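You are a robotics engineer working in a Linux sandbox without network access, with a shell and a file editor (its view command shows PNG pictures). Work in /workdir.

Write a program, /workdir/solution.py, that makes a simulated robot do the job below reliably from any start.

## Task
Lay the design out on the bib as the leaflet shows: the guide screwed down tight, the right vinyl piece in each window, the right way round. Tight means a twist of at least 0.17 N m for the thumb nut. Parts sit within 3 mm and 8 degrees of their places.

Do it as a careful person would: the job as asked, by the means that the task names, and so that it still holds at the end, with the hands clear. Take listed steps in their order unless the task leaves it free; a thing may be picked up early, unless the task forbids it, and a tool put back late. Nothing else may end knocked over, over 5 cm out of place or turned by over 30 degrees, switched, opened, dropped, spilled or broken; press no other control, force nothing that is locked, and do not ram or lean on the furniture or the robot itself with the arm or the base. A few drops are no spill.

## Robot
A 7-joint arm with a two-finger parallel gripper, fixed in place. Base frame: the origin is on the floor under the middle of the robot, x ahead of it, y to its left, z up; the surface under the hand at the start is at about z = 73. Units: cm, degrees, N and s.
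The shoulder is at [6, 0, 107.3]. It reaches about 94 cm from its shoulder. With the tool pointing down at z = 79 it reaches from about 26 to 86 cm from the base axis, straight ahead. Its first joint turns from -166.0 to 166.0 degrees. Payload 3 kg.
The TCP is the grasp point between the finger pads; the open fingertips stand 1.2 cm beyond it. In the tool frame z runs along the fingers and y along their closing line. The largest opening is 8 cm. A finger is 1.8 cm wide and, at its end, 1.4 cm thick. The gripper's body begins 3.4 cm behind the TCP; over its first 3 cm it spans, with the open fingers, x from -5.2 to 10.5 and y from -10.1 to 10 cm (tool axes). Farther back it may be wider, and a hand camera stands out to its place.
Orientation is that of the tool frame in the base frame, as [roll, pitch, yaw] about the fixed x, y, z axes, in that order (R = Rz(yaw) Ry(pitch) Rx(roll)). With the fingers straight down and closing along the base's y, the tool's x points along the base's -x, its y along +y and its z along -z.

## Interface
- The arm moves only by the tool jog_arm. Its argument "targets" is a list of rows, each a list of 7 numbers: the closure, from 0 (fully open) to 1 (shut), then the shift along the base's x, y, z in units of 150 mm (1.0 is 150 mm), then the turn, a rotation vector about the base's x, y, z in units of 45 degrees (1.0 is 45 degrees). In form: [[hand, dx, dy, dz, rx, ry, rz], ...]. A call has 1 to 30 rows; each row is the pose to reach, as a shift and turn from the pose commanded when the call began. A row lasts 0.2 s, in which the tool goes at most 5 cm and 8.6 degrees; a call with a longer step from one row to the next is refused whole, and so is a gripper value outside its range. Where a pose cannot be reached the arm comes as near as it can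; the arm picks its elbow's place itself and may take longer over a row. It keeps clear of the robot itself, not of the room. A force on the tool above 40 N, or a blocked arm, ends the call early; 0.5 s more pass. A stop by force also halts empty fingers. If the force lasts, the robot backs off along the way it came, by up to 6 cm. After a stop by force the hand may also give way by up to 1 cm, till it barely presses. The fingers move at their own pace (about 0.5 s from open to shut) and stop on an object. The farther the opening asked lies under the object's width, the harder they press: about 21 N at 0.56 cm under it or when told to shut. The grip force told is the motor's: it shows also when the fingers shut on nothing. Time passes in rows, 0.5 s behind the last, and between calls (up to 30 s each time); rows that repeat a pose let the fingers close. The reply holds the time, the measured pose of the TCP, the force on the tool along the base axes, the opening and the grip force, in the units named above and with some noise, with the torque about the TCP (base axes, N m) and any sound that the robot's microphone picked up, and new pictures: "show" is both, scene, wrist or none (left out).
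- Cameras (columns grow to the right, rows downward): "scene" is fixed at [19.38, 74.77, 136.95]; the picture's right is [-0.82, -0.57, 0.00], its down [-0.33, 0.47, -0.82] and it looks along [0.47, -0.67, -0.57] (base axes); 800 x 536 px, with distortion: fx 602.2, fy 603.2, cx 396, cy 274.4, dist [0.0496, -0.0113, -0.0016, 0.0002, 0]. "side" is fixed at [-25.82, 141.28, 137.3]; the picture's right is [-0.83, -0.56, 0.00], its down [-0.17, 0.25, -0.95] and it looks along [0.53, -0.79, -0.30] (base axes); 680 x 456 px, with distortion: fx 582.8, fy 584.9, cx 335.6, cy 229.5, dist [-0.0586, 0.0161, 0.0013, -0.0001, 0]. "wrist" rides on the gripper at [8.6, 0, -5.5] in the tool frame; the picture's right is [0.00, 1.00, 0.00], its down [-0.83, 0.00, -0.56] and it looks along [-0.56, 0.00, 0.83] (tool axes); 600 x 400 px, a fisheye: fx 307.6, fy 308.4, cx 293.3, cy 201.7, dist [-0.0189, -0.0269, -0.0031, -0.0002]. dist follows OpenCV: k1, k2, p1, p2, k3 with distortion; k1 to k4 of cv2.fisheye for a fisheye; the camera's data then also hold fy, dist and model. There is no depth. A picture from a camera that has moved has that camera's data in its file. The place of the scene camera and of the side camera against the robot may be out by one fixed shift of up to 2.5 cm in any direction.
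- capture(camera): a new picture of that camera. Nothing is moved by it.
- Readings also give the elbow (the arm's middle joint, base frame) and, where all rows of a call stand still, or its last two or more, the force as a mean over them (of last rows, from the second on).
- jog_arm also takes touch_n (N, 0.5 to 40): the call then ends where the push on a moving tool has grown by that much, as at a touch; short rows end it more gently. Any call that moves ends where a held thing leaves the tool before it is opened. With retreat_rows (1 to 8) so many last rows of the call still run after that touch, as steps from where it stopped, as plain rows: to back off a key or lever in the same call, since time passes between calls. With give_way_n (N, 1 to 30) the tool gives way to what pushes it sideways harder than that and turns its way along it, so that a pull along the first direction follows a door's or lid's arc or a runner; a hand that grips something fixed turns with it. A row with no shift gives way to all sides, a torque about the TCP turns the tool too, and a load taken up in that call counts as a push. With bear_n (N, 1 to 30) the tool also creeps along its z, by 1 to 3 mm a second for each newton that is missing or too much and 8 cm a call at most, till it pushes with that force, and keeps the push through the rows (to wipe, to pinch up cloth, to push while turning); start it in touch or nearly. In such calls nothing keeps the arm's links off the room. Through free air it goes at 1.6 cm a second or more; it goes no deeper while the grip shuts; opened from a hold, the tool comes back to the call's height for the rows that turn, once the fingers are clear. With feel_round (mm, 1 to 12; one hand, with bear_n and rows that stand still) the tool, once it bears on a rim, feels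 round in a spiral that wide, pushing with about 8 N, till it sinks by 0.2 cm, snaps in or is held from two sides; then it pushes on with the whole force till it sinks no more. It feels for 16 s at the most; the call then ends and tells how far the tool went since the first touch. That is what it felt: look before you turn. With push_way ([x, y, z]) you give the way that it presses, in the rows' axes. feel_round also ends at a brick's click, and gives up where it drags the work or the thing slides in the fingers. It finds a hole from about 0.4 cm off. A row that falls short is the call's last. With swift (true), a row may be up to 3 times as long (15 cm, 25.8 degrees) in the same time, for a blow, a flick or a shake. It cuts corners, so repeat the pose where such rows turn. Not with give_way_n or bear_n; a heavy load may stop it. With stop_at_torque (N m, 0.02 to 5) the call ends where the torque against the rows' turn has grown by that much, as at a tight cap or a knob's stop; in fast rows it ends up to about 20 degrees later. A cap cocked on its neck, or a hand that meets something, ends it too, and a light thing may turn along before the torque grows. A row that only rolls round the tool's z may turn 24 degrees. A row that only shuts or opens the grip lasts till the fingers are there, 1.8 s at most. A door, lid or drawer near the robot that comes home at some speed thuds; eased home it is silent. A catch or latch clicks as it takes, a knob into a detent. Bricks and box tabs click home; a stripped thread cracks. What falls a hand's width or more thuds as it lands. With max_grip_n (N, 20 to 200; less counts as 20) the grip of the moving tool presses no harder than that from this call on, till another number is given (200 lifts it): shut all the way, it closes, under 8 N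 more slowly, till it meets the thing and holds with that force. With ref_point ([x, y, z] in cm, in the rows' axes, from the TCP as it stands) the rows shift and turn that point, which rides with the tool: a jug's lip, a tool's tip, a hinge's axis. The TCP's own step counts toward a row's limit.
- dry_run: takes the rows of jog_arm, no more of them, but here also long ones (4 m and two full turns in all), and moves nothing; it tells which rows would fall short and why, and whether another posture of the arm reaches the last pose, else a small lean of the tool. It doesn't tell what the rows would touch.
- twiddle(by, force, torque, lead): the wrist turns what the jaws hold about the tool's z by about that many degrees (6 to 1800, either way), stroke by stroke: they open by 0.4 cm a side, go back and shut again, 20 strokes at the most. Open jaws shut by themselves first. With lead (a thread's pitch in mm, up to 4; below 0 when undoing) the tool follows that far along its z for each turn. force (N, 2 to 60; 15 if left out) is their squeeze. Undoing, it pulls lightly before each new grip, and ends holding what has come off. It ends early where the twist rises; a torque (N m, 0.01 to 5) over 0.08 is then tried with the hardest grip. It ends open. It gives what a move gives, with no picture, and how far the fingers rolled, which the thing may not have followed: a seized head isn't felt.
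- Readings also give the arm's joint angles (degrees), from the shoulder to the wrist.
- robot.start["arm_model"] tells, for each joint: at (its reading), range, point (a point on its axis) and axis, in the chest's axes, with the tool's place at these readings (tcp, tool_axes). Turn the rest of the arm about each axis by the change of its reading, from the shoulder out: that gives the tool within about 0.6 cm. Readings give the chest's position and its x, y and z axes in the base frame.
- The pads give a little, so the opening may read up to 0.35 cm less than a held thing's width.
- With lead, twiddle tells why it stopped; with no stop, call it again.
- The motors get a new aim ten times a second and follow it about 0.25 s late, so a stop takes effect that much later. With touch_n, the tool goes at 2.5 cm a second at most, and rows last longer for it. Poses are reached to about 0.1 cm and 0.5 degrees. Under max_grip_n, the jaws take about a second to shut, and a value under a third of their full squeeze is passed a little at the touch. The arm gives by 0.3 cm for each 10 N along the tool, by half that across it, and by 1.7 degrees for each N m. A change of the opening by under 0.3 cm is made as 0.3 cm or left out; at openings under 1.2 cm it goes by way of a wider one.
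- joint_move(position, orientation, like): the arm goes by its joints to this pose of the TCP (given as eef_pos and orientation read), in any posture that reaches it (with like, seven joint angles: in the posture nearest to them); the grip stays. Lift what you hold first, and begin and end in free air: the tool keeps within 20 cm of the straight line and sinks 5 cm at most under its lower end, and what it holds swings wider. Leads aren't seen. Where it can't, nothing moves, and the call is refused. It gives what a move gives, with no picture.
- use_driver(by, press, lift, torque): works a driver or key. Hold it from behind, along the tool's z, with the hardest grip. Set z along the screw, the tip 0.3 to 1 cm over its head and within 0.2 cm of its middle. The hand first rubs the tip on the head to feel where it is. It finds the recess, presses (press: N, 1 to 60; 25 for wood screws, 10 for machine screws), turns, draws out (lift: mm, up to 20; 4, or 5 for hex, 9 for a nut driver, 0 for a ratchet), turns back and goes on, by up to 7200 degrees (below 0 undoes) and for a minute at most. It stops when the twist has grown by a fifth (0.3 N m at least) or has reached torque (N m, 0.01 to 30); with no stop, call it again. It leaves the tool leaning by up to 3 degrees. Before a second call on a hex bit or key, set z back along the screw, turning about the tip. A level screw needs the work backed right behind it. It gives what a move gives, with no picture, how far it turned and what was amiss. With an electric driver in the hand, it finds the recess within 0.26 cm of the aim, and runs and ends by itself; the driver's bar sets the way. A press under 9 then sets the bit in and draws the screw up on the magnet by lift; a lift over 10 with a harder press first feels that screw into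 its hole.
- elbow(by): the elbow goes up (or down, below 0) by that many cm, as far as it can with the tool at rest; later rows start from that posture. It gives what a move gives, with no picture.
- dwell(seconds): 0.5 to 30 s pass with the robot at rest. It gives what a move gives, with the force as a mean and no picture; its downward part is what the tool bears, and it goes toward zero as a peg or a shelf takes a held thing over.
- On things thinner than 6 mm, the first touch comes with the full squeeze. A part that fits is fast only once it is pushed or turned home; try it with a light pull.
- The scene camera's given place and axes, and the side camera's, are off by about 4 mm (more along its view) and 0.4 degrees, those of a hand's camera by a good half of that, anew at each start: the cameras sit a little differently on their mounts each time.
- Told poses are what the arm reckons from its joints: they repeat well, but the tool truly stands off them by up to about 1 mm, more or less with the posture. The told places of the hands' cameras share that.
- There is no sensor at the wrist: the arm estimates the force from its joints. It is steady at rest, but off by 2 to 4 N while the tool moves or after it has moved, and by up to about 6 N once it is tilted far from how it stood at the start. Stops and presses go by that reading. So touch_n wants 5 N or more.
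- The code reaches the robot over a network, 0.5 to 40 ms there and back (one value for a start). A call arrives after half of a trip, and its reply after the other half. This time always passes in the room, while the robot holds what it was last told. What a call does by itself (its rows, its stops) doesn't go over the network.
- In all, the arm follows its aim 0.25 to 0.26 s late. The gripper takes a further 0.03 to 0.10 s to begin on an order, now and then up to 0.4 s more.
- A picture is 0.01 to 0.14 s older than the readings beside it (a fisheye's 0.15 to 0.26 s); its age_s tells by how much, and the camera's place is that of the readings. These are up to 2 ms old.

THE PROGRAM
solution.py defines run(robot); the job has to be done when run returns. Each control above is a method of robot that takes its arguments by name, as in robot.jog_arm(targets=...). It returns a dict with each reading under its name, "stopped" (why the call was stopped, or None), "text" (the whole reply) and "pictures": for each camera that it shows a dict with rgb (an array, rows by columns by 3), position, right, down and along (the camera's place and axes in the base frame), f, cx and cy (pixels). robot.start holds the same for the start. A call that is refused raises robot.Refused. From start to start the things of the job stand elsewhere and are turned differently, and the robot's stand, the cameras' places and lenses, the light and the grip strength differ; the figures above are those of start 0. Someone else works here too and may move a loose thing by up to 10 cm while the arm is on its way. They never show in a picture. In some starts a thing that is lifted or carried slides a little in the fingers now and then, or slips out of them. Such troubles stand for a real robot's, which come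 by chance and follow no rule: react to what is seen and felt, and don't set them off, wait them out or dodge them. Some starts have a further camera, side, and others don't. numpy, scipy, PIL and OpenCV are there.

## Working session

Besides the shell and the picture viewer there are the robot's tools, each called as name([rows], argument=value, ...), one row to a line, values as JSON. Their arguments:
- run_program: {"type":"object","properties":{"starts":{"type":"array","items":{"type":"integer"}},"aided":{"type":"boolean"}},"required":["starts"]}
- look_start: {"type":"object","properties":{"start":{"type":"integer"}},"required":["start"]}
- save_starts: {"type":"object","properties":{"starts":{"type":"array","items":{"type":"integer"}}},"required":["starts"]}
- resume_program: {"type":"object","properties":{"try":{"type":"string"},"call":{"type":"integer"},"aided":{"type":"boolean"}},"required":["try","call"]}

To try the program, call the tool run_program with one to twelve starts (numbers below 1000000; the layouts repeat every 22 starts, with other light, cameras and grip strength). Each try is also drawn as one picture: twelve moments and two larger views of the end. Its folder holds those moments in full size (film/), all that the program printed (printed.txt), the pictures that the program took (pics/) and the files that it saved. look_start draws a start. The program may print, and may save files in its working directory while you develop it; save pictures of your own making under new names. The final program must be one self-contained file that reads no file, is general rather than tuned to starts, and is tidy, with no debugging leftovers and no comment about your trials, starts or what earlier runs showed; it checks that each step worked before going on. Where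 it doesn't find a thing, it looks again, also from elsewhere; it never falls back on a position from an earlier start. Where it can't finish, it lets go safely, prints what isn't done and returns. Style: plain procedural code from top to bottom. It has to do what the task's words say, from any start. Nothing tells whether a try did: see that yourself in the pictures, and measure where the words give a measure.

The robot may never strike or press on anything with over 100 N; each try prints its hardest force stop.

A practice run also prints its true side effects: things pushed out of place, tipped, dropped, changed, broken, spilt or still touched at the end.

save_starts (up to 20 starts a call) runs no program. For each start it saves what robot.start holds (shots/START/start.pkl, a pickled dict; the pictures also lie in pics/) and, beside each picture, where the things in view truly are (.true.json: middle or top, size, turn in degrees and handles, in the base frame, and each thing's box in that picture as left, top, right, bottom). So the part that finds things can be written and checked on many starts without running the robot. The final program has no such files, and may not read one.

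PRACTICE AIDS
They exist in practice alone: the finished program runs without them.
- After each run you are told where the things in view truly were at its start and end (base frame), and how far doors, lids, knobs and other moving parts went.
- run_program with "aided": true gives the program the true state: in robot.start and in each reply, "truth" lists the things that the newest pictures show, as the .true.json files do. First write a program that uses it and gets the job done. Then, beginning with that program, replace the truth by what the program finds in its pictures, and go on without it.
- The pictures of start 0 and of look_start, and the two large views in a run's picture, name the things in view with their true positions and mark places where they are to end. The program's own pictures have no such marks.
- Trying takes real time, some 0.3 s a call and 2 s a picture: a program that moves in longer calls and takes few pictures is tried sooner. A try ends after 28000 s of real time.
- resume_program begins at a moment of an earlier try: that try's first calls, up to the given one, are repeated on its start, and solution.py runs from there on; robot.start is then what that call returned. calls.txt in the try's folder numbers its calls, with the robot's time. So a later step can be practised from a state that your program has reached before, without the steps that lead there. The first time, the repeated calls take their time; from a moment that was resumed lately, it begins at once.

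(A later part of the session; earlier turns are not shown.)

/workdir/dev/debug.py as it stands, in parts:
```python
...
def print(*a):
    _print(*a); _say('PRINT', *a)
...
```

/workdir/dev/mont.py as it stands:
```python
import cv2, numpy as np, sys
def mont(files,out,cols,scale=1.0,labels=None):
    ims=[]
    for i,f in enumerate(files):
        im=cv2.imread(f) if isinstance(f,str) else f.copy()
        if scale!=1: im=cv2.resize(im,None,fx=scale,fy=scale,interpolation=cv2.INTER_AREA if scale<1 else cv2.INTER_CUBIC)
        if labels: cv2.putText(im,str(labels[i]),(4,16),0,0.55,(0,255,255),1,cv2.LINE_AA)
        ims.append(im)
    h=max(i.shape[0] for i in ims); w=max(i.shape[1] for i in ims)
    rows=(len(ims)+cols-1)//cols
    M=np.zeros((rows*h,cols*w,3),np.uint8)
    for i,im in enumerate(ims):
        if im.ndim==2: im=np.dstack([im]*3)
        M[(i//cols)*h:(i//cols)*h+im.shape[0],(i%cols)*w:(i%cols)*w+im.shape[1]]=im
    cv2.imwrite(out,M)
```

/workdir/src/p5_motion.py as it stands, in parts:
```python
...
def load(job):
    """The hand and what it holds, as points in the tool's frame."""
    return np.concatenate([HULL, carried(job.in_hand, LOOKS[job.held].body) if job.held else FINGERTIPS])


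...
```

```bash
cd /workdir && sed -n 828,1250p solution.py
```

```text
# ---------------------------------------------------------------- picking up and setting down

def grasp_pose(name, thing, turn, pitch, roll):
    """The tool on a thing's grip, turned against the thing, pitched and rolled, with the fingertips as high as ever."""
    hand_turn = bearing(thing) @ hand(turn, pitch) @ rotation((roll, 0, 0))
    tips = carried(thing, LOOKS[name].grip) + bearing(thing) @ UP * (0.9 * sine(pitch) - 0.4 * (name == 'nut'))
    return pose(tips - 1.2 * hand_turn[:, 2], hand_turn)


def plan_grasp(job, name, thing, target, shot):
    """The turn, pitch and roll of the handiest grasp; a tab that is taken askew turns square to the jaws."""
    yaw, rolls, best_pitch = heading(thing[:3, 0]), [0], 27 * (thing[2, 2] < -0.7)
    if name == 'nut':
        pads = np.array([(x, side * y, 0) for x, y, side in product((-1, 0, 1), np.arange(1.9, 3.4, 0.1), (-1, 1))])
        turns = {turn: 400 * clutter(shot, carried(flat(*thing[:3, 3], yaw + turn), pads))
                 for turn in range(0, 360, 10)} if slope(thing) < 45 else dict(RIM_TURNS)
    elif name == 'guide':
        turns = {turn: 0.1 * abs(skew(turn)) for turn in range(0, 360, 5)}
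    else:
        turns, rolls = {turn: abs(skew(turn)) for turn in range(0, 360, 5) if abs(skew(turn)) <= 35}, range(-12, 13, 3)
    for turn, tried in product(turns, job.blocked):
        turns[turn] += 40 * (abs(skew(yaw + turn - tried)) < 22)
    pitches = {pitch: abs(pitch - best_pitch) / 2 + (pitch - best_pitch) ** 2 / 100 for pitch in range(-39, 40, 3)}
    grasps = sorted((turns[turn] + pitches[pitch] + 4 * abs(roll), turn, pitch, roll)
                    for turn, pitch, roll in product(turns, pitches, rolls))
    best = (np.inf,)
    for cost, turn, pitch, roll in grasps:
        if cost >= best[0]:
            break
        cost += strain(job, grasp_pose(name, thing, turn, pitch, roll))
        if name != 'nut' and cost < best[0]:
            held_turn = turn if name == 'guide' else turn - skew(turn)
            cost += min(strain(job, grasp_pose(name, target, held_turn, pitch, 0)), 200 if name == 'guide' else 25)
        best = min(best, (cost, turn, pitch, roll))
    if best[0] == np.inf:
        raise Trouble(f'the {name} is out of reach')
    return best[1:]


def check_hold(job, play=0.01):
    """Measures how the held thing sits in the fingers; gives the picture with that thing masked.

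    One picture tells distance poorly, so the place known from the grasp counts as long as the picture agrees with it.
    """
    look, (view, camera) = LOOKS[job.held], snap(job)
    shots, loose = [(view, job.mount)], (0.2, 0.04, 0.2, 0.3, 3, 0.3)
    firm, share = fit(look.outline, job.gripped, shots, (play, 0.03, 0.01, 0.2, 0.3, 0.2), (8, 5, 3, 2, 2))
    best = fit(look.outline, job.gripped, shots, loose, (8, 5, 3, 2, 2))
    if best[1] < 0.75:
        for slide, swing in product((0, 0.3, 0.6), (0, 4, -4, 9, -9, 16, -16)):
            guess = pose((0, 0, slide), rotation((0, swing, 0))) @ job.gripped
            best = max(best, fit(look.outline, guess, shots, loose, (12, 8, 5, 3, 2, 2)), key=lambda trial: trial[1])
    if best[1] < 0.5:
        if job.reading['grip_width'] < 0.02 + look.width / 4:
            raise lost(job)
        raise Trouble(f'the {job.held} does not sit well in the fingers')
    job.in_hand = firm
    if share < best[1] - 0.15 or np.linalg.norm((firm - job.gripped)[::2, 3]) > 0.06 + play:
        job.in_hand = job.gripped = best[0]
    if job.held != 'guide':
        hide(view, carried(inverse(job.mount) @ job.in_hand, look.body))
    return view, camera


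def pick_up(job, name, target):
    """Finds a thing and takes it, in a way that suits the target if there is one such."""
    look = LOOKS[name]
    thing, shot = find(job, name)
    if name == 'nut':
        thing = tell_ends(job, thing, shot)
    turn, pitch, roll = plan_grasp(job, name, thing, target, shot)
    askew, tipped = (skew(turn), abs(thing[2, 1])) if name in WINDOWS else (0, 0)
    opening = look.width + 0.9 + 1.8 * sine(askew) + 2 * (sine(roll) + tipped)
    jaws(job, opening)
    shots = [shot]
    for height in (6, 2.5):
        travel(job, shifted(grasp_pose(name, thing, turn, pitch, roll), UP * height))
        shots.append(snap(job))
        if measure(name, thing, shots[-1:]) is None:
            raise Trouble(f'the {name} is no longer where it was')
        thing = fit(look.outline, thing, shots, (0.3, 0.3, 0.3, 0.5, 0.5, 3), (5, 3, 2, 2))[0]
    grasp = grasp_pose(name, thing, turn, pitch, roll)
    creep(job, shifted(grasp, UP * 2))
    if not is_at(job, shifted(grasp, UP * 2), 0.3):
        raise Trouble(f'the arm does not get over the {name}')
    # The guide is taken with a fingertip on its plate, so that the pads stay clear of the knob's cap.
    touched = creep(job, shifted(grasp, -UP * 0.7 * (name == 'guide')), touch_n=7)
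    if job.tool[2, 3] - grasp[2, 3] < 0.55:
        if touched and name != 'guide':
            creep(job, shifted(job.tool, UP * 0.15))
        jaws(job, 0)
    # The jaws stay too wide if they did not get down, or if they have caught a tray's rim along with the thing.
    if job.reading['grip_width'] > look.width + 0.2:
        jaws(job, opening)
        job.blocked.append(heading(thing[:3, 0]) + turn)
        raise Trouble(f'the fingers met something beside the {name}')
    job.held, job.source, job.blocked = name, job.tool, []
    job.emptied.append(thing[:3, 3])
    square = job.tool[:3, :3] @ rotation((-roll, 0, 0))
    job.in_hand = job.gripped = pose(carried(inverse(job.tool), carried(thing, look.grip)) * (1, 0, 1),
                                     square.T @ levelled(thing)[:3, :3] @ rotation(UP * askew)) @ pose(-look.grip)
    if name == 'guide':
        job.guide = None
    move(job, shifted(job.aim, UP * 1.5))
    check_hold(job, 0.01 + sine(askew))
    job.gripped = job.in_hand


def holding(job, target):
    """The tool's pose that has the held thing at target."""
    return target @ inverse(job.in_hand)


def put(job, target, height):
    """Carries the held thing to that height over target, lines it up, lowers it and lets go.

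    Where it catches on a rim, it is lifted, measured again and tried a little aside.
    """
    travel(job, shifted(holding(job, target), UP * (height + 1.5)))
    check_hold(job)
    for tries, aside in enumerate(((0, 0), (0.05, 0), (-0.05, 0), (0, 0.06), (0, -0.06), (0.12, 0), (-0.12, 0))):
        creep(job, shifted(holding(job, target), UP * height))
        shot = check_hold(job)
        if job.guide is not None and over_jig(job, target):
            on_guide = inverse(job.guide) @ target
            remeasure_guide(job, [shot])
            target = job.guide @ on_guide
        tool = holding(job, target @ pose((*aside, 0)))
        creep(job, shifted(tool, UP * (height - 0.2)))
        if not is_at(job, shifted(tool, UP * (height - 0.2)), 0.2):
            raise Trouble(f'the arm does not get the {job.held} over its place')
        tool = shifted(tool, UP * LOOKS[job.held].gap)
        creep(job, tool, touch_n=8)
        if job.tool[2, 3] - tool[2, 3] < 0.12 + 0.025 * tries:
            job.last_seen[job.held] = [target[:3, 3]]
            return release(job)
        creep(job, shifted(job.aim, UP * 0.8))
    raise Trouble(f'the {job.held} does not go down into its place')


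def release(job):
    """Opens the fingers just enough, and lifts them off the thing."""
    name, job.held = job.held, None
    jaws(job, LOOKS[name].width + 0.7)
    if job.reading['grip_width'] < LOOKS[name].width + 0.2:
        job.held = name
        jaws(job, 0)
        raise Trouble(f'the fingers do not come off the {name}')
    creep(job, shifted(job.aim, UP * 2.5))


def let_go(job):
    """After a mishap: sets down what is still held where it was taken from, and clears the hand."""
    if job.held:
        job.last_seen[job.held] = [(job.source @ job.in_hand)[:3, 3]]
        travel(job, shifted(job.source, UP * 2))
        creep(job, shifted(job.source, UP * LOOKS[job.held].gap), touch_n=6)
        release(job)
    move(job, shifted(job.aim, UP * max(0, DESK + 12 - job.aim[2, 3])))


def bare_place(job):
    """With a thing in the fingers: looks over the desk near the robot and gives the middle of its barest patch."""
    middle = np.array([38, job.jig[1, 3] + 10, DESK])
    look_at(job, middle, 36, pitch=0)
    shot = check_hold(job)
    ground = np.array([(x, y, 0) for x, y in product(range(-30, 31), repeat=2) if np.hypot(x, y) < 30]) * BARE / 30
    return min((middle + (x, y, 0) for x, y in product((-2, 2), range(-16, 17, 4))),
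               key=lambda place: clutter(shot, place + ground))


def take_anew(job, name, target):
    """Sets the held piece down on bare desk, and takes it again in a handier way."""
    place = bare_place(job)
    places = [flat(*place, heading(target[:3, 0]) + turn) for turn in (0, 30, -30, 60, -60, 90, -90, 180)]
    put(job, min(places, key=lambda place: strain(job, shifted(holding(job, place), UP * 2)) > 4), 0.8)
    pick_up(job, name, target)


def turn_over(job):
    """Sets a fallen nut down on bare desk, as near upright as the hand can pitch it, and lets it settle."""
    if job.bare is None:
        job.bare = bare_place(job)
    yaw = heading(outward(job.bare)) + WIND_MIDDLE - 90
    turns = [hand(yaw, pitch) @ job.in_hand[:3, :3] for pitch in range(-51, 1, 3)]
    places = [pose(job.bare - UP * (LOOKS['nut'].body @ turn[2]).min(), turn) for turn in turns]
    put(job, max(places, key=lambda place: place[2, 2] - (strain(job, holding(job, place)) == np.inf) * 2), 0.8)


def take_nut(job):
    """Takes a nut by its rim with its hub down; one that has fallen over is turned over till it stands."""
    for _ in range(5):
        pick_up(job, 'nut', None)
        if is_upright(job.tool @ job.in_hand):
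            job.bare = None
            return
        turn_over(job)
    raise Trouble('the nut does not get upright')


# ---------------------------------------------------------------- the steps

def get_bearings(job):
    """Surveys the desk, evens out the camera's colours and finds the leaflet."""
    job.white = np.ones(3, np.float32)
    survey(job)
    desk = np.median([view.rgb[100:250, 150:450] for view in job.views[:4]], (0, 1, 2))
    job.white = desk / desk.mean()
    for view in job.views:
        view.rgb /= job.white
    job.leaflet = find_leaflet([(view, view.tool @ job.mount) for view in job.views[4:]])
    if job.leaflet is None:
        raise Trouble('the leaflet is nowhere to be seen')


def calibrate(job):
    """Finds how the camera sits on the hand, from pictures of the guide from all round."""
    job.guide, _ = find(job, 'guide')
    sightings = []
    for wind, pitch, distance in ((-90, 0, 16), (-60, 18, 18), (0, -18, 23), (10, 0, 15),
                                  (80, -20, 22), (110, 15, 18), (185, 0, 16), (185, -22, 22)):
        view, camera = shot = look_at(job, job.guide[:3, 3], distance, wind, pitch)
        guide = recognise(job, 'guide', shot, job.guide[:3, 3], 3)
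        if guide is None:
            raise Trouble('the guide is no longer where it was')
        sightings.append((view.tool, inverse(camera) @ guide))

    def misses(change):
        mount, guide = nudged(job.mount, change[:6]), nudged(job.guide, change[6:])
        seen = [tool @ mount @ in_camera for tool, in_camera in sightings]
        return np.concatenate([change[:3] / 0.5, change[3:6] / 0.4]
                              + [np.r_[(one - guide)[:3, 3] / 0.03, turn_between(guide, one) / 0.15] for one in seen])
    best = least_squares(misses, np.zeros(12), loss='soft_l1')
    if abs(best.fun[6:]).max() > 5:
        raise Trouble('the pictures of the guide do not agree')
    job.mount = nudged(job.mount, best.x[:6])


def remeasure_jig(job, shots):
    """Follows the jig, which may creep a little on the desk as it is worked on."""
    job.jig = fit(jig_outline, job.jig, shots, (0.2, 0.2, 0.02, 0.01, 0.01, 0.5), (8, 5, 3, 2, 2))[0]


def remeasure_guide(job, shots):
    """Brings the seated guide's pose up to date on close pictures."""
    guide, share = fit(guide_outline, job.guide, shots, (0.1, 0.1, 0.03, 0.05, 0.05, 0.3), (5, 3, 2, 2))
    if share < 0.5:
        raise Trouble('the guide is no longer where it was')
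    job.guide = levelled(guide)


def inspect(job, place, distance=15):
    """Pictures of a place on the seated guide from two sides, on which the guide is measured anew."""
    jaws(job, 8)
    shots = [look_at(job, place, distance, wind + (0, 45, -45)[job.attempt % 3], -4) for wind in (100, 0)]
    remeasure_guide(job, shots)
    return shots


def seat_guide(job):
    """Sets the guide on the jig's two studs."""
    jig, shot = find(job, 'jig')
    shots = [shot, look_at(job, jig[:3, 3], 22, 90)]
    job.jig = levelled(fit(jig_outline, jig, shots, (0.3, 0.3, 0.3, 0.01, 0.01, 1), (5, 3, 2, 2))[0])
    pick_up(job, 'guide', job.jig @ SEAT)
    travel(job, within_reach(holding(job, job.jig @ SEAT @ pose((0, 0, 7)))))
    jig, share = fit(jig_outline, job.jig, [check_hold(job)], (0.1, 0.1, 0.02, 0.01, 0.01, 0.2), (5, 3, 2, 2))
    if share < 0.5 or apart(jig, job.jig) > 0.2:
        raise Trouble('the jig is no longer where it was')
    put(job, job.jig @ SEAT, STUD_TOP - BIB_TOP + 0.7)
    jaws(job, 8)
    shot = look_at(job, (job.jig @ SEAT)[:3, 3], 20)
    remeasure_jig(job, [shot])
    guide, marks = measure('guide', job.jig @ SEAT, [shot]), [KNOB, *((*hole, 0) for hole in HOLES)]
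    if guide is None or abs(carried(inverse(job.jig @ SEAT) @ guide, marks) - marks).max() > 0.25:
        raise Trouble('the guide does not sit on both studs')
    job.guide = levelled(guide)


def find_stud(job, hole):
    """Looks at the stud in this hole; gives its pose at the guide's top, in the guide's frame, and its nut's pose."""
    shots = inspect(job, carried(job.guide, (*hole, 0)))
    remeasure_jig(job, shots)
    offset = carried(inverse(job.guide) @ job.jig @ SEAT, (*hole, 0))[:2] - hole
    stud = pose((*hole + np.clip(offset, -0.15, 0.15), 0))
    halfway = shifted(job.guide @ stud, UP * NUT_TRAVEL / 2)
    nut, share = fit(nut_outline, halfway, shots, (0.08, 0.08, 0.3, 1, 1, 1), (5, 3, 2, 2))
    return stud, nut if share > 0.55 else None


def fasten(job, hole):
    """Sets a nut on the stud in this hole, unless one is there, and screws it down tight."""
    stud, nut = find_stud(job, hole)
    if nut is None:
        take_nut(job)
        seat = min((stud @ flat(0, 0, NUT_TRAVEL, yaw) for yaw in range(0, 360, 10)),
                   key=lambda seat: strain(job, holding(job, job.guide @ seat)))
        put(job, job.guide @ seat, 1.3)
        stud, nut = find_stud(job, hole)
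        if nut is None:
            raise Trouble('the nut does not sit on its stud')
    place = np.r_[nut[:2, 3], job.guide[2, 3] + 1.9]
    jaws(job, NUT_OPENING)
    travel(job, pose(place + UP * 2.5, hand(heading(outward(place)) + WIND_MIDDLE)))
    # The aim lies a little over the tight mark, unless the grip is too weak for that.
    if not any(twiddle(job, place, TIGHT + extra) for extra in [0.02] * 6 + [0.01, 0.01, 0, 0]):
        raise Trouble('the nut does not get tight')
    pull_up(job, place)
    stud, nut = find_stud(job, hole)
    if nut is None or nut[2, 3] - job.guide[2, 3] > 0.6 * NUT_TRAVEL:
        raise Trouble('the nut is not down on the guide')
    job.finished.append(nut)
    job.last_seen['nut'] = []


def straddle(job, place):
    """Lowers the open fingers round the nut."""
    if creep(job, pose(place, hand(heading(-job.aim[:3, 0]))), touch_n=8):
        raise Trouble('the fingers met something beside the nut')


def twiddle(job, place, torque):
    """Screws the nut on, comes up and unwinds the wrist; tells whether the twist rose to that torque."""
    straddle(job, place)
    note(job, job.robot.twiddle(by=1800, force=20, torque=torque, lead=1.0))
    tight = 'rose to the torque' in (job.reading['stopped'] or '')
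    job.aim = job.tool
    creep(job, shifted(job.aim, UP * 2))
    wound = job.reading['joint angles'][6] + WIND_MIDDLE
    follow(job, [nudged(job.aim, np.r_[0, 0, 0, UP * wound * k / 22]) for k in range(1, 23)])
    return tight


def pull_up(job, place):
    """The twist is read coarsely, so the nut gets three more strokes, as tight as a firm grip will turn it."""
    straddle(job, place)
    start = job.aim
    for _ in range(3):
        jaws(job, 0, max_grip_n=35)
        follow(job, [nudged(start, np.r_[0, 0, 0, -UP * angle]) for angle in range(6, 43, 6)])
        jaws(job, NUT_OPENING, max_grip_n=200)
        creep(job, start)
    creep(job, shifted(start, UP * 2))


def window(job, name):
    return job.guide @ pose((*WINDOWS[name], -GUIDE_THICKNESS))


def lies_in_window(job, name, shots):
    """Whether the pictures show the piece flat on the bib, in its window and the right way round."""
    target = window(job, name)
    piece = measure(name, target, shots, 0.2)
    return (piece is not None and apart(piece, target) < 0.2 and abs(piece[2, 3] - target[2, 3]) < 0.18
            and slope(piece) < 3.5 and abs(turn_between(target, piece)[2]) < 4)


def lay_piece(job, name):
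    """Lays a piece in its window, unless it is seen to lie there."""
    if name in job.laid and lies_in_window(job, name, inspect(job, window(job, name)[:3, 3])):
        return
    job.laid.discard(name)
    pick_up(job, name, window(job, name))
    if strain(job, holding(job, window(job, name))) == np.inf:
        take_anew(job, name, window(job, name))
    put(job, window(job, name), 0.85)
    job.laid.add(name)
    if not lies_in_window(job, name, [snap(job), *inspect(job, window(job, name)[:3, 3])]):
        raise Trouble(f'the {name} does not seem to lie in its window')


def review(job):
    """Looks over the finished design, and sees to any piece that is in doubt."""
    shots = inspect(job, job.guide[:3, 3], 18)
    for name in [name for name in WINDOWS if not lies_in_window(job, name, shots)]:
        lay_piece(job, name)


def persist(job, step, *arguments):
    """Does a step, and after a mishap does it again, up to eight times."""
    for job.attempt in range(8):
        try:
            if job.attempt:
                let_go(job)
            return step(job, *arguments)
        except (Trouble, job.robot.Refused) as trouble:
            print(f'Mishap: {trouble}.')
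    raise Trouble('it went wrong eight times')


def withdraw(job):
    let_go(job)
    jaws(job, 8)
    travel(job, pose((50, job.aim[1, 3], DESK + 25), hand(0)))


def run(robot):
    job = SimpleNamespace(robot=robot, closure=0.0, held=None, gripped=None, in_hand=None, source=None,
                          leaflet=None, jig=None, guide=None, bare=None, attempt=0, surveys=0,
                          last_seen={}, emptied=[], blocked=[], finished=[], laid=set())
    note(job, robot.start)
    picture = robot.start['pictures']['wrist']
    job.aim = job.tool
    job.mount = inverse(job.tool) @ pose(picture['position'], Rotation.from_matrix(
        np.transpose([picture['right'], picture['down'], picture['along']])).as_matrix())
    steps = [('looking round', get_bearings), ('checking the camera', calibrate), ('the guide', seat_guide),
             *((f'nut {k + 1}', fasten, hole) for k, hole in enumerate(HOLES)),
             *((f'the {name}', lay_piece, name) for name in WINDOWS), ('the last look', review)]
    try:
        while steps:
            persist(job, *steps[0][1:])
            steps.pop(0)
        print('Done.')
    except Trouble as trouble:
        print(f'Stopped, as {trouble}. Not done:', ', '.join(step[0] for step in steps))
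    try:
        persist(job, withdraw)
    except Trouble:
        print('The hand could not be drawn clear.')
```

```bash
cd /workdir && awk 'length>120{print FILENAME": "FNR}' solution.py; python -m pyflakes solution.py 2>&1 | head; python - <<'E'
import ast,re
s=open('solution.py').read()
t=ast.parse(s)
names=set()
for n in t.body:
    if isinstance(n,(ast.FunctionDef,ast.ClassDef)): names.add(n.name)
    elif isinstance(n,ast.Assign):
        for x in n.targets:
            for y in ast.walk(x):
                if isinstance(y,ast.Name): names.add(y.id)
    elif isinstance(n,(ast.Import,ast.ImportFrom)):
        for a in n.names: names.add(a.asname or a.name)
for n in sorted(names):
    if len(re.findall(r'\b'+re.escape(n)+r'\b',s))<2: print('unused',n)
E
ls runs | tail -20; ls runs/069_start4402 | head; cat dev/drops3.py; cat dev/dropsum3.py; cat dev/pics.py
```

```text
python3.13: No module named pyflakes
066_start4421
066_start4432
067_start215
067_start4410
067_start4417
067_start4418
067_start4439
067_start4461
068_start4410
068_start4411
068_start4412
068_start4413
068_start4414
068_start4415
069_start4400
069_start4402
069_start4404
069_start4406
069_start4408
069_start4413
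calls.txt
film
film.png
log.pkl
pics
printed.txt
solution.py
trace.txt


# ================================================================ development only: staged drops of guide and nuts
_move, _persist2, _recognise = move, persist, recognise
_ARMED = ['guide']
def review(job): pass
def lay_piece(job, name): pass
def move(job, *stops):
    for goal in stops:
        if job.held and _ARMED[0] == job.held and apart(job.aim, goal) > 6:
            rng = np.random.default_rng(int(job.reading['clock'] * 100))
            poses = route(job.aim, goal, 3.0)[:24]
            k = int(rng.uniform(0.25, 1.0) * len(poses))
            poses = (poses + [poses[-1]] * 3)[:k + 3]
            c = 1 - (LOOKS[job.held].width + 0.6) / 8
            rows = [[1.0 if i < k else c, *(p[:3, 3] - job.aim[:3, 3]) / 15, *turn_between(job.aim, p) / 45] for i, p in enumerate(poses + [poses[-1]] * 3)]
            note(job, job.robot.jog_arm(targets=np.array(rows).tolist())); job.aim = job.tool; job.closure = c
            _say('  STAGED DROP', job.held, _six(poses[k] @ job.in_hand)); _ARMED[0] = None
            raise lost(job)
        _move(job, goal)
def _retake(job):
    for job.attempt in range(1, 6):
        try:
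            let_go(job); take_nut(job); return True
        except (Trouble, job.robot.Refused) as trouble:
            _say('PRINT', trouble)
            if 'nowhere' in str(trouble): break
    return False
def fasten(job, hole):
    if hole != HOLES[0]: return
    take_nut(job); home = job.aim
    for trial in range(6):
        travel(job, home); _ARMED[0] = 'nut'
        stud = pose((*HOLES[trial % 2], 0))
        seat = min((stud @ flat(0, 0, NUT_TRAVEL, yaw) for yaw in range(0, 360, 10)), key=lambda seat: strain(job, holding(job, job.guide @ seat)))
        try: put(job, job.guide @ seat, 1.3)
        except Trouble as trouble: pass
        n = len(job.emptied); ok = _retake(job)
        _say('RESULT', ok, job.attempt, np.round(job.emptied[n:], 1).tolist())
        if not ok: return
def recognise(job, name, *a):
    t = _recognise(job, name, *a)
    if _sys._getframe(1).f_code.co_name == 'find': _say('  SEEN', name, None if t is None else np.round(_six(t), 1))
    return t
import sys,re,glob
for f in sorted(glob.glob(f'runs/{sys.argv[1]}_*/trace.txt')):
    print(f[5:-10])
    for part in open(f).read().split("STAGED DROP ")[1:]:
        name=part.split()[0]; at=[round(float(x)) for x in re.search(r'\[(.*?)\]',part).group(1).split()[:2]]
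        part=part.split('== fasten')[0] if name=='guide' else part
        seen=[None if s=='None' else [round(float(x)) for x in s.strip('[]').split()[:5]] for s in re.findall(r'SEEN %s (.*)'%name,part)]
        k=re.search(r'^#(\d+)',part,re.M); res=re.search('RESULT (\w+ \d)',part)
        print('  ',name,at,'#'+k.group(1),seen[:4],res and res.group(1),[m.replace('Mishap: ','').replace('the ','').replace(name,'')[:28] for m in re.findall('PRINT (.*)',part) if 'Done' not in m][name=='guide':][:5])
import sys,pickle,cv2,numpy as np
sys.path.insert(0,'/workdir/dev')
from mont import mont
L=pickle.load(open(f'/workdir/runs/{sys.argv[1]}/log.pkl','rb'))
ks=[int(a) for a in sys.argv[2:]]
mont([L[k]['pic']['rgb'][...,::-1] for k in ks],'/workdir/dev/a.png',min(3,len(ks)),1 if len(ks)>2 else 1.5,[f"{k} {L[k]['tag']}" for k in ks])
```

```bash
cd /workdir && grep -v "     fit" runs/069_start4402/trace.txt | cut -c1-170 | head -230
```

```text
== get_bearings () call 0 clock 0.0
  POSTURE joint_move [16.5, 20.8, -55.7, 123.2, 23.6, 47.3, -54.0]
#0 call 7 get_bearings>survey [ 42.   -33.01  99.95 179.8  -15.   179.8 ] w 8.01 q3 -3.4
#1 call 9 get_bearings>survey [ 42.02  -5.    99.92 179.8  -15.   179.8 ] w 8.01 q3 14.2
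#2 call 11 get_bearings>survey [ 41.93  22.99  99.99 179.8  -15.   179.8 ] w 8.01 q3 33.6
  POSTURE joint_move [-2.0, 21.4, 34.7, 113.0, -4.3, 62.0, 34.9]
#3 call 17 get_bearings>survey [  42.02   50.04   99.9  -179.7   -15.1  -180.  ] w 8.01 q3 3.9
#4 call 19 get_bearings>survey [  62.     50.03   99.9  -179.7   -10.1  -179.8 ] w 8.01 q3 -1.6
#5 call 21 get_bearings>survey [  62.     23.06   99.94 -179.7   -10.1  -179.8 ] w 8.01 q3 -6.8
#6 call 23 get_bearings>survey [  62.05   -4.95   99.9  -179.7   -10.1  -179.8 ] w 8.01 q3 -16.5
#7 call 25 get_bearings>survey [  62.01  -32.96   99.94 -179.7   -10.1  -179.8 ] w 8.01 q3 -25.9
== calibrate () call 25 clock 42.1
  !! call 28 calibrate>find>look_at>straighten None [ 0.    0.1  -0.12] [0.37, 0.17, 0.28] w 8.01 [51.2 15.3]
  POSTURE joint_move [-3.6, 17.5, -26.7, 116.8, 2.9, 56.2, -31.8]
#8 call 32 calibrate>find>look_at [  66.89   45.8    87.84  179.7    -9.9  -142.9 ] w 8.01 q3 18.0
  SEEN guide [  68.8   47.3   73.6    0.1    0.  -177.3]
#9 call 35 calibrate>look_at [ 69.82  46.05  82.42 179.7    0.   127.2 ] w 8.01 q3 7.0
#10 call 38 calibrate>look_at [ 66.41  48.34  83.92 179.8   18.   157.2 ] w 8.01 q3 1.8
#11 call 41 calibrate>look_at [  64.33   43.98   88.43  179.8   -17.7  -143.1 ] w 8.01 q3 18.2
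#12 call 44 calibrate>look_at [  69.59   48.34   81.54  179.9     0.1  -132.7 ] w 8.01 q3 18.0
#13 call 47 calibrate>look_at [ 66.1   49.98  87.37 179.6  -19.9  -62.9 ] w 8.01 q3 16.5
#14 call 50 calibrate>look_at [ 69.3   45.31  84.08 180.    15.   -32.7 ] w 8.01 q3 33.7
  POSTURE joint_move [-19.3, 24.3, 54.1, 118.8, -7.3, 52.9, -109.3]
#15 call 56 calibrate>look_at [ 67.64  46.14  82.44 180.     0.    42.3 ] w 8.01 q3 17.3
#16 call 59 calibrate>look_at [  65.57   44.29   87.19 -179.9   -22.     42.2 ] w 8.01 q3 18.3
== seat_guide () call 59 clock 107.1
#17 call 64 seat_guide>find>look_at [  72.23    9.95   88.7  -179.8    -9.9  -171.4 ] w 8.01 q3 -21.5
  SEEN jig [71.3  9.7 73.1  0.1 -0.  81.1]
#18 call 67 seat_guide>look_at [ 71.09  11.27  86.89 179.9  -10.3  -81.4 ] w 8.01 q3 -10.7
#19 call 71 seat_guide>pick_up>find>look_at [  66.89   45.89   87.44  179.9   -10.1  -142.7 ] w 8.01 q3 -9.9
  SEEN guide [  68.7   47.3   73.9    0.    -0.1 -177.4]
  PLAN guide (0, 0, 0)
#20 call 75 seat_guide>pick_up [ 68.98  40.49  81.02 179.9   -0.1    2.7 ] w 3.43 q3 10.1
#21 call 78 seat_guide>pick_up [ 68.97  40.46  77.59 179.9   -0.1    2.7 ] w 3.43 q3 9.9
  !! call 80 seat_guide>pick_up>creep>creep stopped in row 17: the force on the tool changed by as much  [0.03 0.02 0.69] None w 3.43 [ 67.1 104.9]
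  creep DOWN STOP [0.03 0.02 0.69] [-0.   -0.    0.09] None
#22 call 83 seat_guide>pick_up>check_hold [  68.97   40.46   76.61 -179.9     0.2     2.7 ] w 1.8 q3 10.2
  STAGED DROP guide [ 71.11  31.71  82.85  -0.05  -0.05 135.74]
PRINT Mishap: the guide is not in the fingers.
#23 call 90 seat_guide>find>look_at [  71.2     9.36   88.84 -179.9    -5.1  -111.7 ] w 8.01 q3 -14.3
  SEEN jig [71.3  9.7 73.1  0.  -0.1 81.1]
#24 call 93 seat_guide>look_at [ 71.07  11.22  86.99 180.    -9.9  -81.8 ] w 8.01 q3 -10.6
#25 call 97 seat_guide>pick_up>find>look_at [  71.32   26.08   87.92 -180.     -5.    -98.8 ] w 8.01 q3 -9.0
  SEEN guide [ 71.4  35.8  75.    4.8   2.1 145.2]
  PLAN guide (0, 0, 0)
#26 call 101 seat_guide>pick_up [ 67.53  30.23  82.77 180.    -0.2  -35.  ] w 3.41 q3 4.6
#27 call 104 seat_guide>pick_up [ 67.51  30.22  79.25 180.    -0.2  -35.  ] w 3.41 q3 4.6
  !! call 106 seat_guide>pick_up>creep>creep stopped in row 20: the force on the tool changed by as much  [0.05 0.08 0.47] None w 3.39 [60.6 74.1]
  creep DOWN STOP [0.05 0.08 0.47] [ 0.16 -0.47 -0.14] None
  !! call 107 seat_guide>pick_up>jaws>jaws None [0.07 0.06 0.19] [1.57, 0.88, 5.71] w 1.8 [60.4 73.9]
  !! call 108 seat_guide>pick_up>move>move None [-0.01 -0.09 -0.23] [1.06, 1.47, -0.49] w 1.8 [60.3 73.6]
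#28 call 110 seat_guide>pick_up>check_hold [  67.62   30.39   78.28 -179.8    -0.3   -34.9 ] w 1.8 q3 4.9
#29 call 113 seat_guide>check_hold [  63.28   10.98   84.03 -179.8     0.8   -97.8 ] w 1.8 q3 -7.6
#30 call 116 seat_guide>put>check_hold [  63.3    10.96   80.96 -179.7     1.1   -98.3 ] w 1.8 q3 -6.6
  creep   [-0.04  0.05  0.03] [ 0.1  -0.07 -0.3 ] [1.4, 2.04, -0.82]
#31 call 118 seat_guide>put>check_hold [  63.26   10.98   79.51 -179.7     1.1   -98.3 ] w 1.8 q3 -6.1
  creep   [ 0.02 -0.05 -0.03] [0.13 0.13 0.21] [0.63, 0.28, -0.54]
  creep DOWN  [0.01 0.03 0.03] [-0.3  -0.01  0.2 ] [1.32, 1.85, -1.06]
#32 call 126 seat_guide>look_at [  72.05   10.33   87.84 -179.8    -9.9  -171.4 ] w 7.99 q3 -19.7
== fasten ((-10.2, -5.8),) call 126 clock 231.8
#33 call 130 fasten>take_nut>pick_up>find>look_at [  73.79   34.86   83.34 -179.7    -9.9  -152.8 ] w 7.99 q3 -11.7
  SEEN nut [76.3 36.1 73.6  1.3 -0.8 -0. ]
#34 call 133 fasten>take_nut>pick_up>tell_ends>look_at [  76.19   37.88   80.82 -179.8    12.    -90.1 ] w 7.99 q3 1.8
  RING 0.014
  PLAN nut (50, 3, 0)
#35 call 137 fasten>take_nut>pick_up [  76.23   36.05   81.27 -179.8     3.2  -130.2 ] w 3.3 q3 -9.6
#36 call 140 fasten>take_nut>pick_up [  76.15   36.03   77.81 -179.8     3.2  -130.2 ] w 3.3 q3 -9.0
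  creep DOWN  [-0.05 -0.    0.01] [ 0.02 -0.28 -0.13] [1.0, 0.69, 0.58]
#37 call 145 fasten>take_nut>pick_up>check_hold [  76.21   36.02   76.75 -179.9     2.7  -130.2 ] w 2.35 q3 -8.7
  STAGED DROP nut [74.28 -0.13 79.26  0.01 -0.01 -8.38]
#38 call 154 fasten>_retake>take_nut>pick_up>find>look_at [  75.13    0.55   84.26  179.9    -4.9  -121.1 ] w 8.01 q3 -14.8
  SEEN nut [74.5  1.5 75.9  0.8 -0.3  0. ]
#39 call 157 fasten>_retake>take_nut>pick_up>tell_ends>look_at [ 74.47   3.23  83.18 179.8   11.8  -90.3 ] w 8.01 q3 1.1
  RING 0.014
  PLAN nut (80, 0, 0)
#40 call 161 fasten>_retake>take_nut>pick_up [  74.47    1.52   83.5   179.6    -0.1  -100.  ] w 3.32 q3 -7.8
#41 call 164 fasten>_retake>take_nut>pick_up [  74.45    1.47   80.03  179.6    -0.1  -100.  ] w 3.32 q3 -7.2
  creep DOWN  [ 0.01 -0.02 -0.08] [-0.12 -0.08 -0.03] [1.41, 2.29, 0.9]
#42 call 169 fasten>_retake>take_nut>pick_up>check_hold [  74.53    1.5    78.85 -179.9    -0.1  -100.  ] w 2.4 q3 -8.1
RESULT True 1 [[74.5, 1.5, 75.9]]
  STAGED DROP nut [ 76.56  30.46  79.26   2.39  -0.68 -26.32]
#43 call 179 fasten>_retake>take_nut>pick_up>find>look_at [  77.22   26.55   84.2  -180.     -4.9  -100.5 ] w 7.99 q3 -8.5
  SEEN nut [76.3 33.3 73.  -8.  -3.2  1.3]
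#44 call 182 fasten>_retake>take_nut>pick_up>tell_ends>look_at [  76.16   35.2    80.25 -180.     12.1   -88.7 ] w 7.99 q3 3.3
  RING 0.008
  PLAN nut (70, 0, 0)
#45 call 186 fasten>_retake>take_nut>pick_up [  76.22   32.81   81.37  179.9     0.3  -111.3 ] w 3.3 q3 -8.7
#46 call 189 fasten>_retake>take_nut>pick_up [  76.19   32.74   77.88 -179.9     0.1  -112.2 ] w 3.3 q3 -8.4
  !! call 191 fasten>_retake>take_nut>pick_up>creep>creep None [0.02 0.03 0.17] [-0.47, -1.42, 4.61] w 3.3 [69.5  3.1]
  creep DOWN  [0.02 0.03 0.17] [-0.08 -0.18 -0.  ] [-0.47, -1.42, 4.61]
  !! call 193 fasten>_retake>take_nut>pick_up>move>move None [-0.03 -0.02 -0.18] [1.08, 0.38, 1.64] w 2.38 [69.3  3.2]
#47 call 194 fasten>_retake>take_nut>pick_up>check_hold [  76.2    32.72   76.87  179.9    -0.1  -113.1 ] w 2.38 q3 -8.1
RESULT True 1 [[76.2, 32.5, 73.8]]
  !! call 195 fasten>travel>move>move None [-0.02 -0.05 -0.21] [2.06, -0.57, -0.35] w 2.38 [69.1  3.1]
  STAGED DROP nut [ 75.43  21.8   79.24  -5.39   1.31 -23.52]
#48 call 205 fasten>_retake>take_nut>pick_up>find>look_at [  75.6    17.8    84.26  180.     -4.7  -107.  ] w 8.01 q3 -9.6
  SEEN nut None
#49 call 209 fasten>_retake>take_nut>pick_up>find>look_at [  76.42   34.91   83.28 -179.9    -4.7   -94.8 ] w 8.01 q3 -6.1
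  SEEN nut [  83.5   30.    74.4   88.6   -0.  -159.7]
#50 call 212 fasten>_retake>take_nut>pick_up>tell_ends>look_at [  79.36   31.74   80.8  -180.     12.1   -69.7 ] w 8.01 q3 5.9
  RING 0.096
PRINT the nut is out of reach
#51 call 217 fasten>_retake>take_nut>pick_up>find>look_at [ 80.22  27.24  84.66 179.8   -4.9  141.3 ] w 8.01 q3 -15.1
  SEEN nut [82.9 31.7 74.4 89.9 -0.2 20.3]
#52 call 220 fasten>_retake>take_nut>pick_up>tell_ends>look_at [  79.34   31.76   80.73 -179.9    12.3   -69.5 ] w 8.01 q3 6.5
  RING 0.111
PRINT the nut is out of reach
#53 call 225 fasten>_retake>take_nut>pick_up>find>look_at [ 80.33  32.01  84.45 180.    -9.6   -7.6 ] w 8.01 q3 4.5
  SEEN nut [  83.6   30.1   74.5   88.3    0.  -160.8]
#54 call 228 fasten>_retake>take_nut>pick_up>tell_ends>look_at [  79.18   32.54   80.82 -180.     12.2   -70.8 ] w 8.01 q3 5.6
  RING 0.098
  PLAN nut (0, -12, 0)
#55 call 232 fasten>_retake>take_nut>pick_up [ 83.09  30.76  81.23 179.7  -11.8   20.1 ] w 3.3 q3 11.9
#56 call 235 fasten>_retake>take_nut>pick_up [ 83.06  30.67  77.73 179.7  -11.8   19.6 ] w 3.3 q3 11.5
  creep DOWN  [-0.02 -0.03 -0.05] [ 0.34 -0.09  0.1 ] [2.1, 0.69, 1.72]
  !! call 239 fasten>_retake>take_nut>pick_up>move>move None [-0.03  0.1  -0.14] [-0.45, 4.28, -2.83] w 1.85 [ 70.9 132.1]
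#57 call 240 fasten>_retake>take_nut>pick_up>check_hold [  83.01   30.82   76.58 -179.7   -12.3    18.2 ] w 1.85 q3 11.5
PRINT the nut does not sit well in the fingers
  creep DOWN  [-0.03  0.02  0.1 ] [ 0.1   0.35 -1.06] [1.01, 0.26, 1.65]
#58 call 251 fasten>_retake>take_nut>pick_up>find>look_at [  76.95   27.89   84.37  179.8   -10.1  -158.8 ] w 8.01 q3 -12.1
  SEEN nut [  82.9   29.8   74.4   88.2    0.1 -168.6]
#59 call 254 fasten>_retake>take_nut>pick_up>tell_ends>look_at [ 79.28  32.34  80.77 179.7   11.8  -78.8 ] w 8.01 q3 1.7
  RING 0.103
  PLAN nut (180, 12, 0)
#60 call 258 fasten>_retake>take_nut>pick_up [  82.53   30.55   81.27  179.6    11.7  -169.5 ] w 3.32 q3 -17.2
#61 call 261 fasten>_retake>take_nut>pick_up [  82.39   30.58   77.84  179.6    11.7  -167.  ] w 3.32 q3 -15.8
  creep DOWN  [-0.02 -0.03  0.  ] [-0.14  0.17  0.01] [1.15, -0.36, 1.97]
  !! call 265 fasten>_retake>take_nut>pick_up>move>move None [-0.02  0.1  -0.12] [2.0, 3.68, -1.23] w 1.76 [70.4 54.1]
#62 call 266 fasten>_retake>take_nut>pick_up>check_hold [  82.42   30.64   76.74 -179.9    12.5  -167.2 ] w 1.76 q3 -15.8
#63 call 269 fasten>_retake>take_nut>turn_over>bare_place>look_at [  32.01   16.01   99.5  -180.      0.3  -148.5 ] w 1.36 q3 -18.0
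#64 call 270 fasten>_retake>take_nut>turn_over>bare_place>check_hold [  32.01   16.01   99.5  -180.      0.3  -148.5 ] w 1.36 q3 -18.0
  POSTURE elbow [42.2, -0.5, -49.8, 133.1, 23.2, 93.2, 22.8]
#65 call 274 fasten>_retake>take_nut>turn_over>put>check_hold [  41.05    3.73   77.21 -179.6   -50.7   140.9 ] w 1.36 q3 -37.7
  creep   [-0.03  0.01  0.04] [-0.18 -0.36 -0.19] [0.39, -1.88, -0.11]
#66 call 276 fasten>_retake>take_nut>turn_over>put>check_hold [ 41.01   3.78  75.74 179.7  -50.6  141.5 ] w 1.36 q3 -36.3
  creep   [-0.    0.01 -0.03] [-0.09  0.08  0.27] [1.5, -0.94, -0.03]
  !! call 278 fasten>_retake>take_nut>turn_over>put>creep>creep stopped in row 5: the force on the tool changed by as much a [ 0.05 -0.09  0.28] None w 1.36 [43.9 76.1]
  creep DOWN STOP [ 0.05 -0.09  0.28] [0.04 0.23 0.17] None
  creep   [-0.05  0.03 -0.05] [0.  0.  0.1] [2.39, -1.12, -0.44]
  creep   [ 0.05 -0.01  0.03] [0.04 0.23 0.27] [1.25, -1.53, -0.12]
#67 call 281 fasten>_retake>take_nut>turn_over>put>check_hold [  41.07    3.74   75.73 -179.9   -51.2   141.6 ] w 1.36 q3 -35.9
  creep   [-0.01  0.05 -0.  ] [ 0.28 -0.1  -0.33] [1.28, -0.67, -0.47]
  !! call 283 fasten>_retake>take_nut>turn_over>put>creep>creep stopped in row 5: the force on the tool changed by as much a [ 0.08 -0.04  0.22] None w 1.36 [43.8 76.1]
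  creep DOWN STOP [ 0.08 -0.04  0.22] [-0.18 -0.37 -0.3 ] None
  creep   [-0.02  0.02 -0.02] [-0.  -0.   0.1] [0.72, -3.1, -1.19]
  creep   [0.06 0.   0.02] [ 0.22 -0.17 -0.33] [0.62, -0.26, 0.19]
#68 call 286 fasten>_retake>take_nut>turn_over>put>check_hold [ 41.08   3.75  75.72 179.3  -51.   141.6 ] w 1.36 q3 -35.7
  creep   [-0.07  0.02  0.02] [-0.04  0.29  0.28] [2.02, -0.81, 0.55]
  !! call 288 fasten>_retake>take_nut>turn_over>put>creep>creep stopped in row 4: the force on the tool changed by as much a [-0.02  0.01  0.31] None w 1.36 [43.9 76. ]
  creep DOWN STOP [-0.02  0.01  0.31] [-0.04  0.29  0.28] None
  creep   [-0.01 -0.01 -0.03] [0. 0. 0.] [1.12, -0.98, -0.16]
  creep   [0.06 0.03 0.04] [-0.17 -0.37 -0.31] [1.91, -3.14, 0.1]
#69 call 291 fasten>_retake>take_nut>turn_over>put>check_hold [ 41.08   3.78  75.74 179.6  -50.6  141.4 ] w 1.36 q3 -35.5
  creep   [-0.01 -0.05 -0.  ] [ 0.22 -0.17  0.16] [1.12, -1.65, 0.41]
  !! call 293 fasten>_retake>take_nut>turn_over>put>creep>creep stopped in row 5: the force on the tool changed by as much a [-0.03  0.01  0.24] None w 1.36 [43.9 76. ]
  creep DOWN STOP [-0.03  0.01  0.24] [-0.01  0.26 -0.3 ] None
  creep   [0.02 0.01 0.04] [-0.05  0.04  0.08] [1.48, -0.86, 1.3]
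  creep   [ 0.02 -0.03 -0.02] [-0.05  0.3  -0.22] [1.57, -1.82, 0.74]
#70 call 296 fasten>_retake>take_nut>turn_over>put>check_hold [  41.04    3.72   75.68 -179.9   -51.2   141.1 ] w 1.36 q3 -35.2
  creep   [ 0.03 -0.   -0.01] [ 0.21 -0.17  0.27] [1.1, -0.74, 0.01]
  !! call 298 fasten>_retake>take_nut>turn_over>put>creep>creep stopped in row 5: the force on the tool changed by as much a [-0.01  0.04  0.29] None w 1.36 [43.8 76.1]
  creep DOWN STOP [-0.01  0.04  0.29] [ 0.21 -0.17  0.27] None
  creep   [ 0.02  0.01 -0.01] [0. 0. 0.] [1.24, -3.2, 0.89]
  creep   [-0.   -0.01 -0.  ] [-0.02  0.14 -0.07] [2.24, -1.58, -0.18]
#71 call 301 fasten>_retake>take_nut>turn_over>put>check_hold [ 41.02   3.74  75.7  179.9  -51.1  141.4 ] w 1.36 q3 -34.9
  creep   [-0.01  0.01 -0.01] [-0.03  0.15 -0.07] [1.16, -1.48, 0.42]
  !! call 303 fasten>_retake>take_nut>turn_over>put>creep>creep None [ 0.01 -0.01  0.15] [0.79, -1.26, 4.7] w 1.36 [43.8 76.1]
  creep DOWN  [ 0.01 -0.01  0.15] [ 0.32 -0.12 -0.01] [0.79, -1.26, 4.7]
  !! call 305 fasten>_retake>take_nut>turn_over>put>release>creep>creep None [-0.03 -0.06 -0.15] [1.76, -1.42, 0.67] w 3.17 [43.1 77.2]
  POSTURE joint_move [23.2, 43.1, -36.5, 85.3, 43.4, 109.5, 17.3]
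#72 call 312 fasten>_retake>take_nut>pick_up>find>look_at [  42.64    4.     84.33 -179.9   -10.   -173.8 ] w 8.01 q3 -0.3
  SEEN nut [ 40.1   3.7  74.4  89.3   0.1 139.9]
#73 call 315 fasten>_retake>take_nut>pick_up>tell_ends>look_at [  41.76    5.73   80.82  180.     11.9  -130.3 ] w 8.01 q3 7.1
  RING 0.121
  PLAN nut (270, 0, 0)
#74 call 319 fasten>_retake>take_nut>pick_up [  40.68    4.29   81.09 -179.8     0.1  -130.4 ] w 3.32 q3 -24.6
#75 call 322 fasten>_retake>take_nut>pick_up [  40.61    4.27   77.61 -179.8     0.1  -130.4 ] w 3.32 q3 -10.3
  creep DOWN  [-0.04 -0.01 -0.01] [-0.29  0.12 -0.08] [0.77, 1.05, 0.81]
#76 call 327 fasten>_retake>take_nut>pick_up>check_hold [  40.64    4.32   76.58 -179.9    -0.3  -130.4 ] w 2.33 q3 -7.4
  POSTURE elbow [41.3, 17.2, -23.5, 158.6, 54.0, 8.6, 3.8]
#77 call 331 fasten>_retake>take_nut>turn_over>put>check_hold [ 40.61   3.24  77.34 179.8    0.1  141.4 ] w 2.33 q3 -9.8
  creep   [ 0.04 -0.01  0.  ] [ 0.22 -0.04  0.03] [0.7, 1.41, 1.72]
#78 call 333 fasten>_retake>take_nut>turn_over>put>check_hold [ 40.62   3.22  75.88 179.8    0.1  141.3 ] w 2.33 q3 -3.8
  creep   [0.05 0.02 0.03] [-0.09 -0.27  0.04] [1.42, -0.18, 0.81]
  creep DOWN  [-0.01 -0.03 -0.04] [-0.02  0.45  0.04] [2.26, 0.1, 0.38]
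#79 call 341 fasten>_retake>take_nut>pick_up>find>look_at [  42.63    4.05   84.35  179.8    -9.7  -173.8 ] w 8.01 q3 -37.7
  SEEN nut [40.   3.7 74.3 89.7 -0.2 51.6]
  POSTURE joint_move [40.5, 19.9, -36.3, 115.4, 13.6, 59.0, -9.4]
#80 call 347 fasten>_retake>take_nut>pick_up>tell_ends>look_at [ 42.02   2.17  80.65 179.7   12.   141.3 ] w 8.01 q3 11.1
  RING 0.089
  PLAN nut (90, 0, 0)
#81 call 351 fasten>_retake>take_nut>pick_up [  40.59    3.26   81.03 -179.9     0.1   -39.  ] w 3.32 q3 55.8
#82 call 354 fasten>_retake>take_nut>pick_up [  40.58    3.23   77.53 -179.9     0.1   -38.5 ] w 3.32 q3 37.8
  creep DOWN  [-0.06  0.   -0.06] [0.14 0.02 0.06] [1.45, 0.56, 0.45]
#83 call 359 fasten>_retake>take_nut>pick_up>check_hold [ 40.54   3.22  76.52 179.8    0.3  -38.9 ] w 2.35 q3 34.3
  POSTURE elbow [-37.9, 30.4, 30.0, 137.5, 11.2, 58.0, 23.8]
#84 call 365 fasten>_retake>take_nut>turn_over>put>check_hold [  40.08    3.68   76.97 -179.8   -48.1   140.7 ] w 2.35 q3 22.4
  creep   [0.04 0.04 0.04] [ 0.06  0.36 -0.45] [2.12, -0.7, -1.11]
#85 call 367 fasten>_retake>take_nut>turn_over>put>check_hold [  40.07    3.7    75.49 -179.8   -48.1   140.7 ] w 2.35 q3 21.8
  creep   [-0.04 -0.03 -0.04] [-0.08 -0.35 -0.02] [0.7, -0.94, 0.68]
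  creep DOWN  [-0.02  0.02  0.01] [0.03 0.33 0.05] [4.05, -0.28, -0.01]
#86 call 375 fasten>_retake>take_nut>pick_up>find>look_at [  42.59    4.06   83.7   179.7   -10.1  -173.7 ] w 7.96 q3 28.7
  SEEN nut [40.4  3.7 72.8  1.5 -6.8  0.1]
  POSTURE joint_move [-21.6, 18.2, 29.2, 115.7, -9.8, 58.5, 6.8]
#87 call 381 fasten>_retake>take_nut>pick_up>tell_ends>look_at [  40.24    5.42   80.   -180.     11.9   -90.1 ] w 7.96 q3 -3.4
  RING 0.017
  PLAN nut (50, 0, 0)
#88 call 385 fasten>_retake>take_nut>pick_up [  40.11    3.69   80.63 -179.9     0.2  -129.5 ] w 3.28 q3 -22.6
#89 call 388 fasten>_retake>take_nut>pick_up [  40.09    3.65   77.13 -179.9     0.2  -129.5 ] w 3.28 q3 -7.0
  creep DOWN  [ 0.02  0.01 -0.02] [-0.23  0.19 -0.14] [1.72, -0.74, 1.57]
#90 call 393 fasten>_retake>take_nut>pick_up>check_hold [  40.16    3.72   76.14 -180.     -0.3  -129.5 ] w 2.38 q3 -4.7
RESULT True 4 [[83.6, 30.1, 74.3], [82.9, 29.8, 74.4], [40.1, 3.7, 74.3], [39.9, 3.7, 74.3], [40.1, 3.7, 73.1]]
  STAGED DROP nut [77.22 20.03 79.26  0.1  -0.15 10.85]
#91 call 405 fasten>_retake>take_nut>pick_up>find>look_at [  77.7    20.85   84.22 -179.7    -5.4  -104.8 ] w 8.01 q3 -17.8
  SEEN nut [  77.3   29.3   74.1   89.7    0.  -159.7]
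#92 call 408 fasten>_retake>take_nut>pick_up>tell_ends>look_at [  76.33   31.69   80.47 -179.6    11.7   -69.4 ] w 8.01 q3 -0.9
  RING 0.113
  PLAN nut (90, 0, 0)
#93 call 412 fasten>_retake>take_nut>pick_up [  77.03   29.85   81.06 -179.8    -0.3   110.4 ] w 3.32 q3 -33.4
#94 call 415 fasten>_retake>take_nut>pick_up [  76.99   29.79   77.62 -179.8    -0.3   109.6 ] w 3.32 q3 -32.2
  creep DOWN  [ 0.01  0.02 -0.01] [-0.19 -0.07  0.25] [1.05, 1.98, 0.62]
#95 call 420 fasten>_retake>take_nut>pick_up>check_hold [ 77.1   29.85  76.59 180.     0.2  109.6 ] w 2.38 q3 -31.8
  POSTURE joint_move [75.1, 19.7, -53.6, 123.3, 21.5, 46.8, 78.5]
#96 call 426 fasten>_retake>take_nut>turn_over>bare_place>look_at [  32.03   16.1    99.51 -179.8     0.2  -148.  ] w 2.38 q3 7.6
#97 call 427 fasten>_retake>take_nut>turn_over>bare_place>check_hold [  32.03   16.1    99.51 -179.8     0.2  -148.  ] w 2.38 q3 7.6
#98 call 430 fasten>_retake>take_nut>turn_over>put>check_hold [ 40.05   3.71  76.98 180.   -48.1  141.5 ] w 2.38 q3 -10.1
  creep   [0.04 0.05 0.  ] [0.16 0.14 0.14] [2.69, 0.04, -0.39]
#99 call 432 fasten>_retake>take_nut>turn_over>put>check_hold [ 40.08   3.73  75.53 179.9  -48.1  141.5 ] w 2.38 q3 -9.6
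  creep   [-0.02 -0.02 -0.01] [-0.32 -0.13  0.16] [2.84, -1.24, -0.62]
  creep DOWN  [0.01 0.01 0.01] [0.09 0.06 0.14] [1.72, -1.57, 0.36]
```

```bash
cd /workdir && ls shots | head -30; ls shots/2 shots/2/pics 2>/dev/null; tail -12 runs/069_start4402/printed.txt | cut -c1-900; python - <<'E'
import json,glob
for s in (2,8):
    for f in glob.glob(f'/workdir/shots/{s}/pics/*scene*.true.json')+glob.glob(f'/workdir/shots/{s}/*scene*.true.json'):
        d=json.load(open(f))
        for t in (d if isinstance(d,list) else d.get('things',d)):
            if 'tray' in json.dumps(t): print(s, t)
E
```

```text
0
1
10
11
12
13
14
15
16
17
18
19
2
20
21
22
23
3
4
44
5
6
7
8
9
shots/2:
pics
start.pkl

shots/2/pics:
000_scene.json
000_scene.png
000_scene.true.json
000_side.json
000_side.png
000_side.true.json
000_wrist.json
000_wrist.png
000_wrist.true.json
Mishap: the guide is not in the fingers.
Done.
8 {'name': 'guide tray', 'centre': [69.1, 44.3, 73.6], 'size': [26.0, 32.0, 1.3], 'yaw': -94.0, 'tilt': 0, 'foot_top_z': [73.0, 74.3], 'box': [156, 149, 343, 261]}
```

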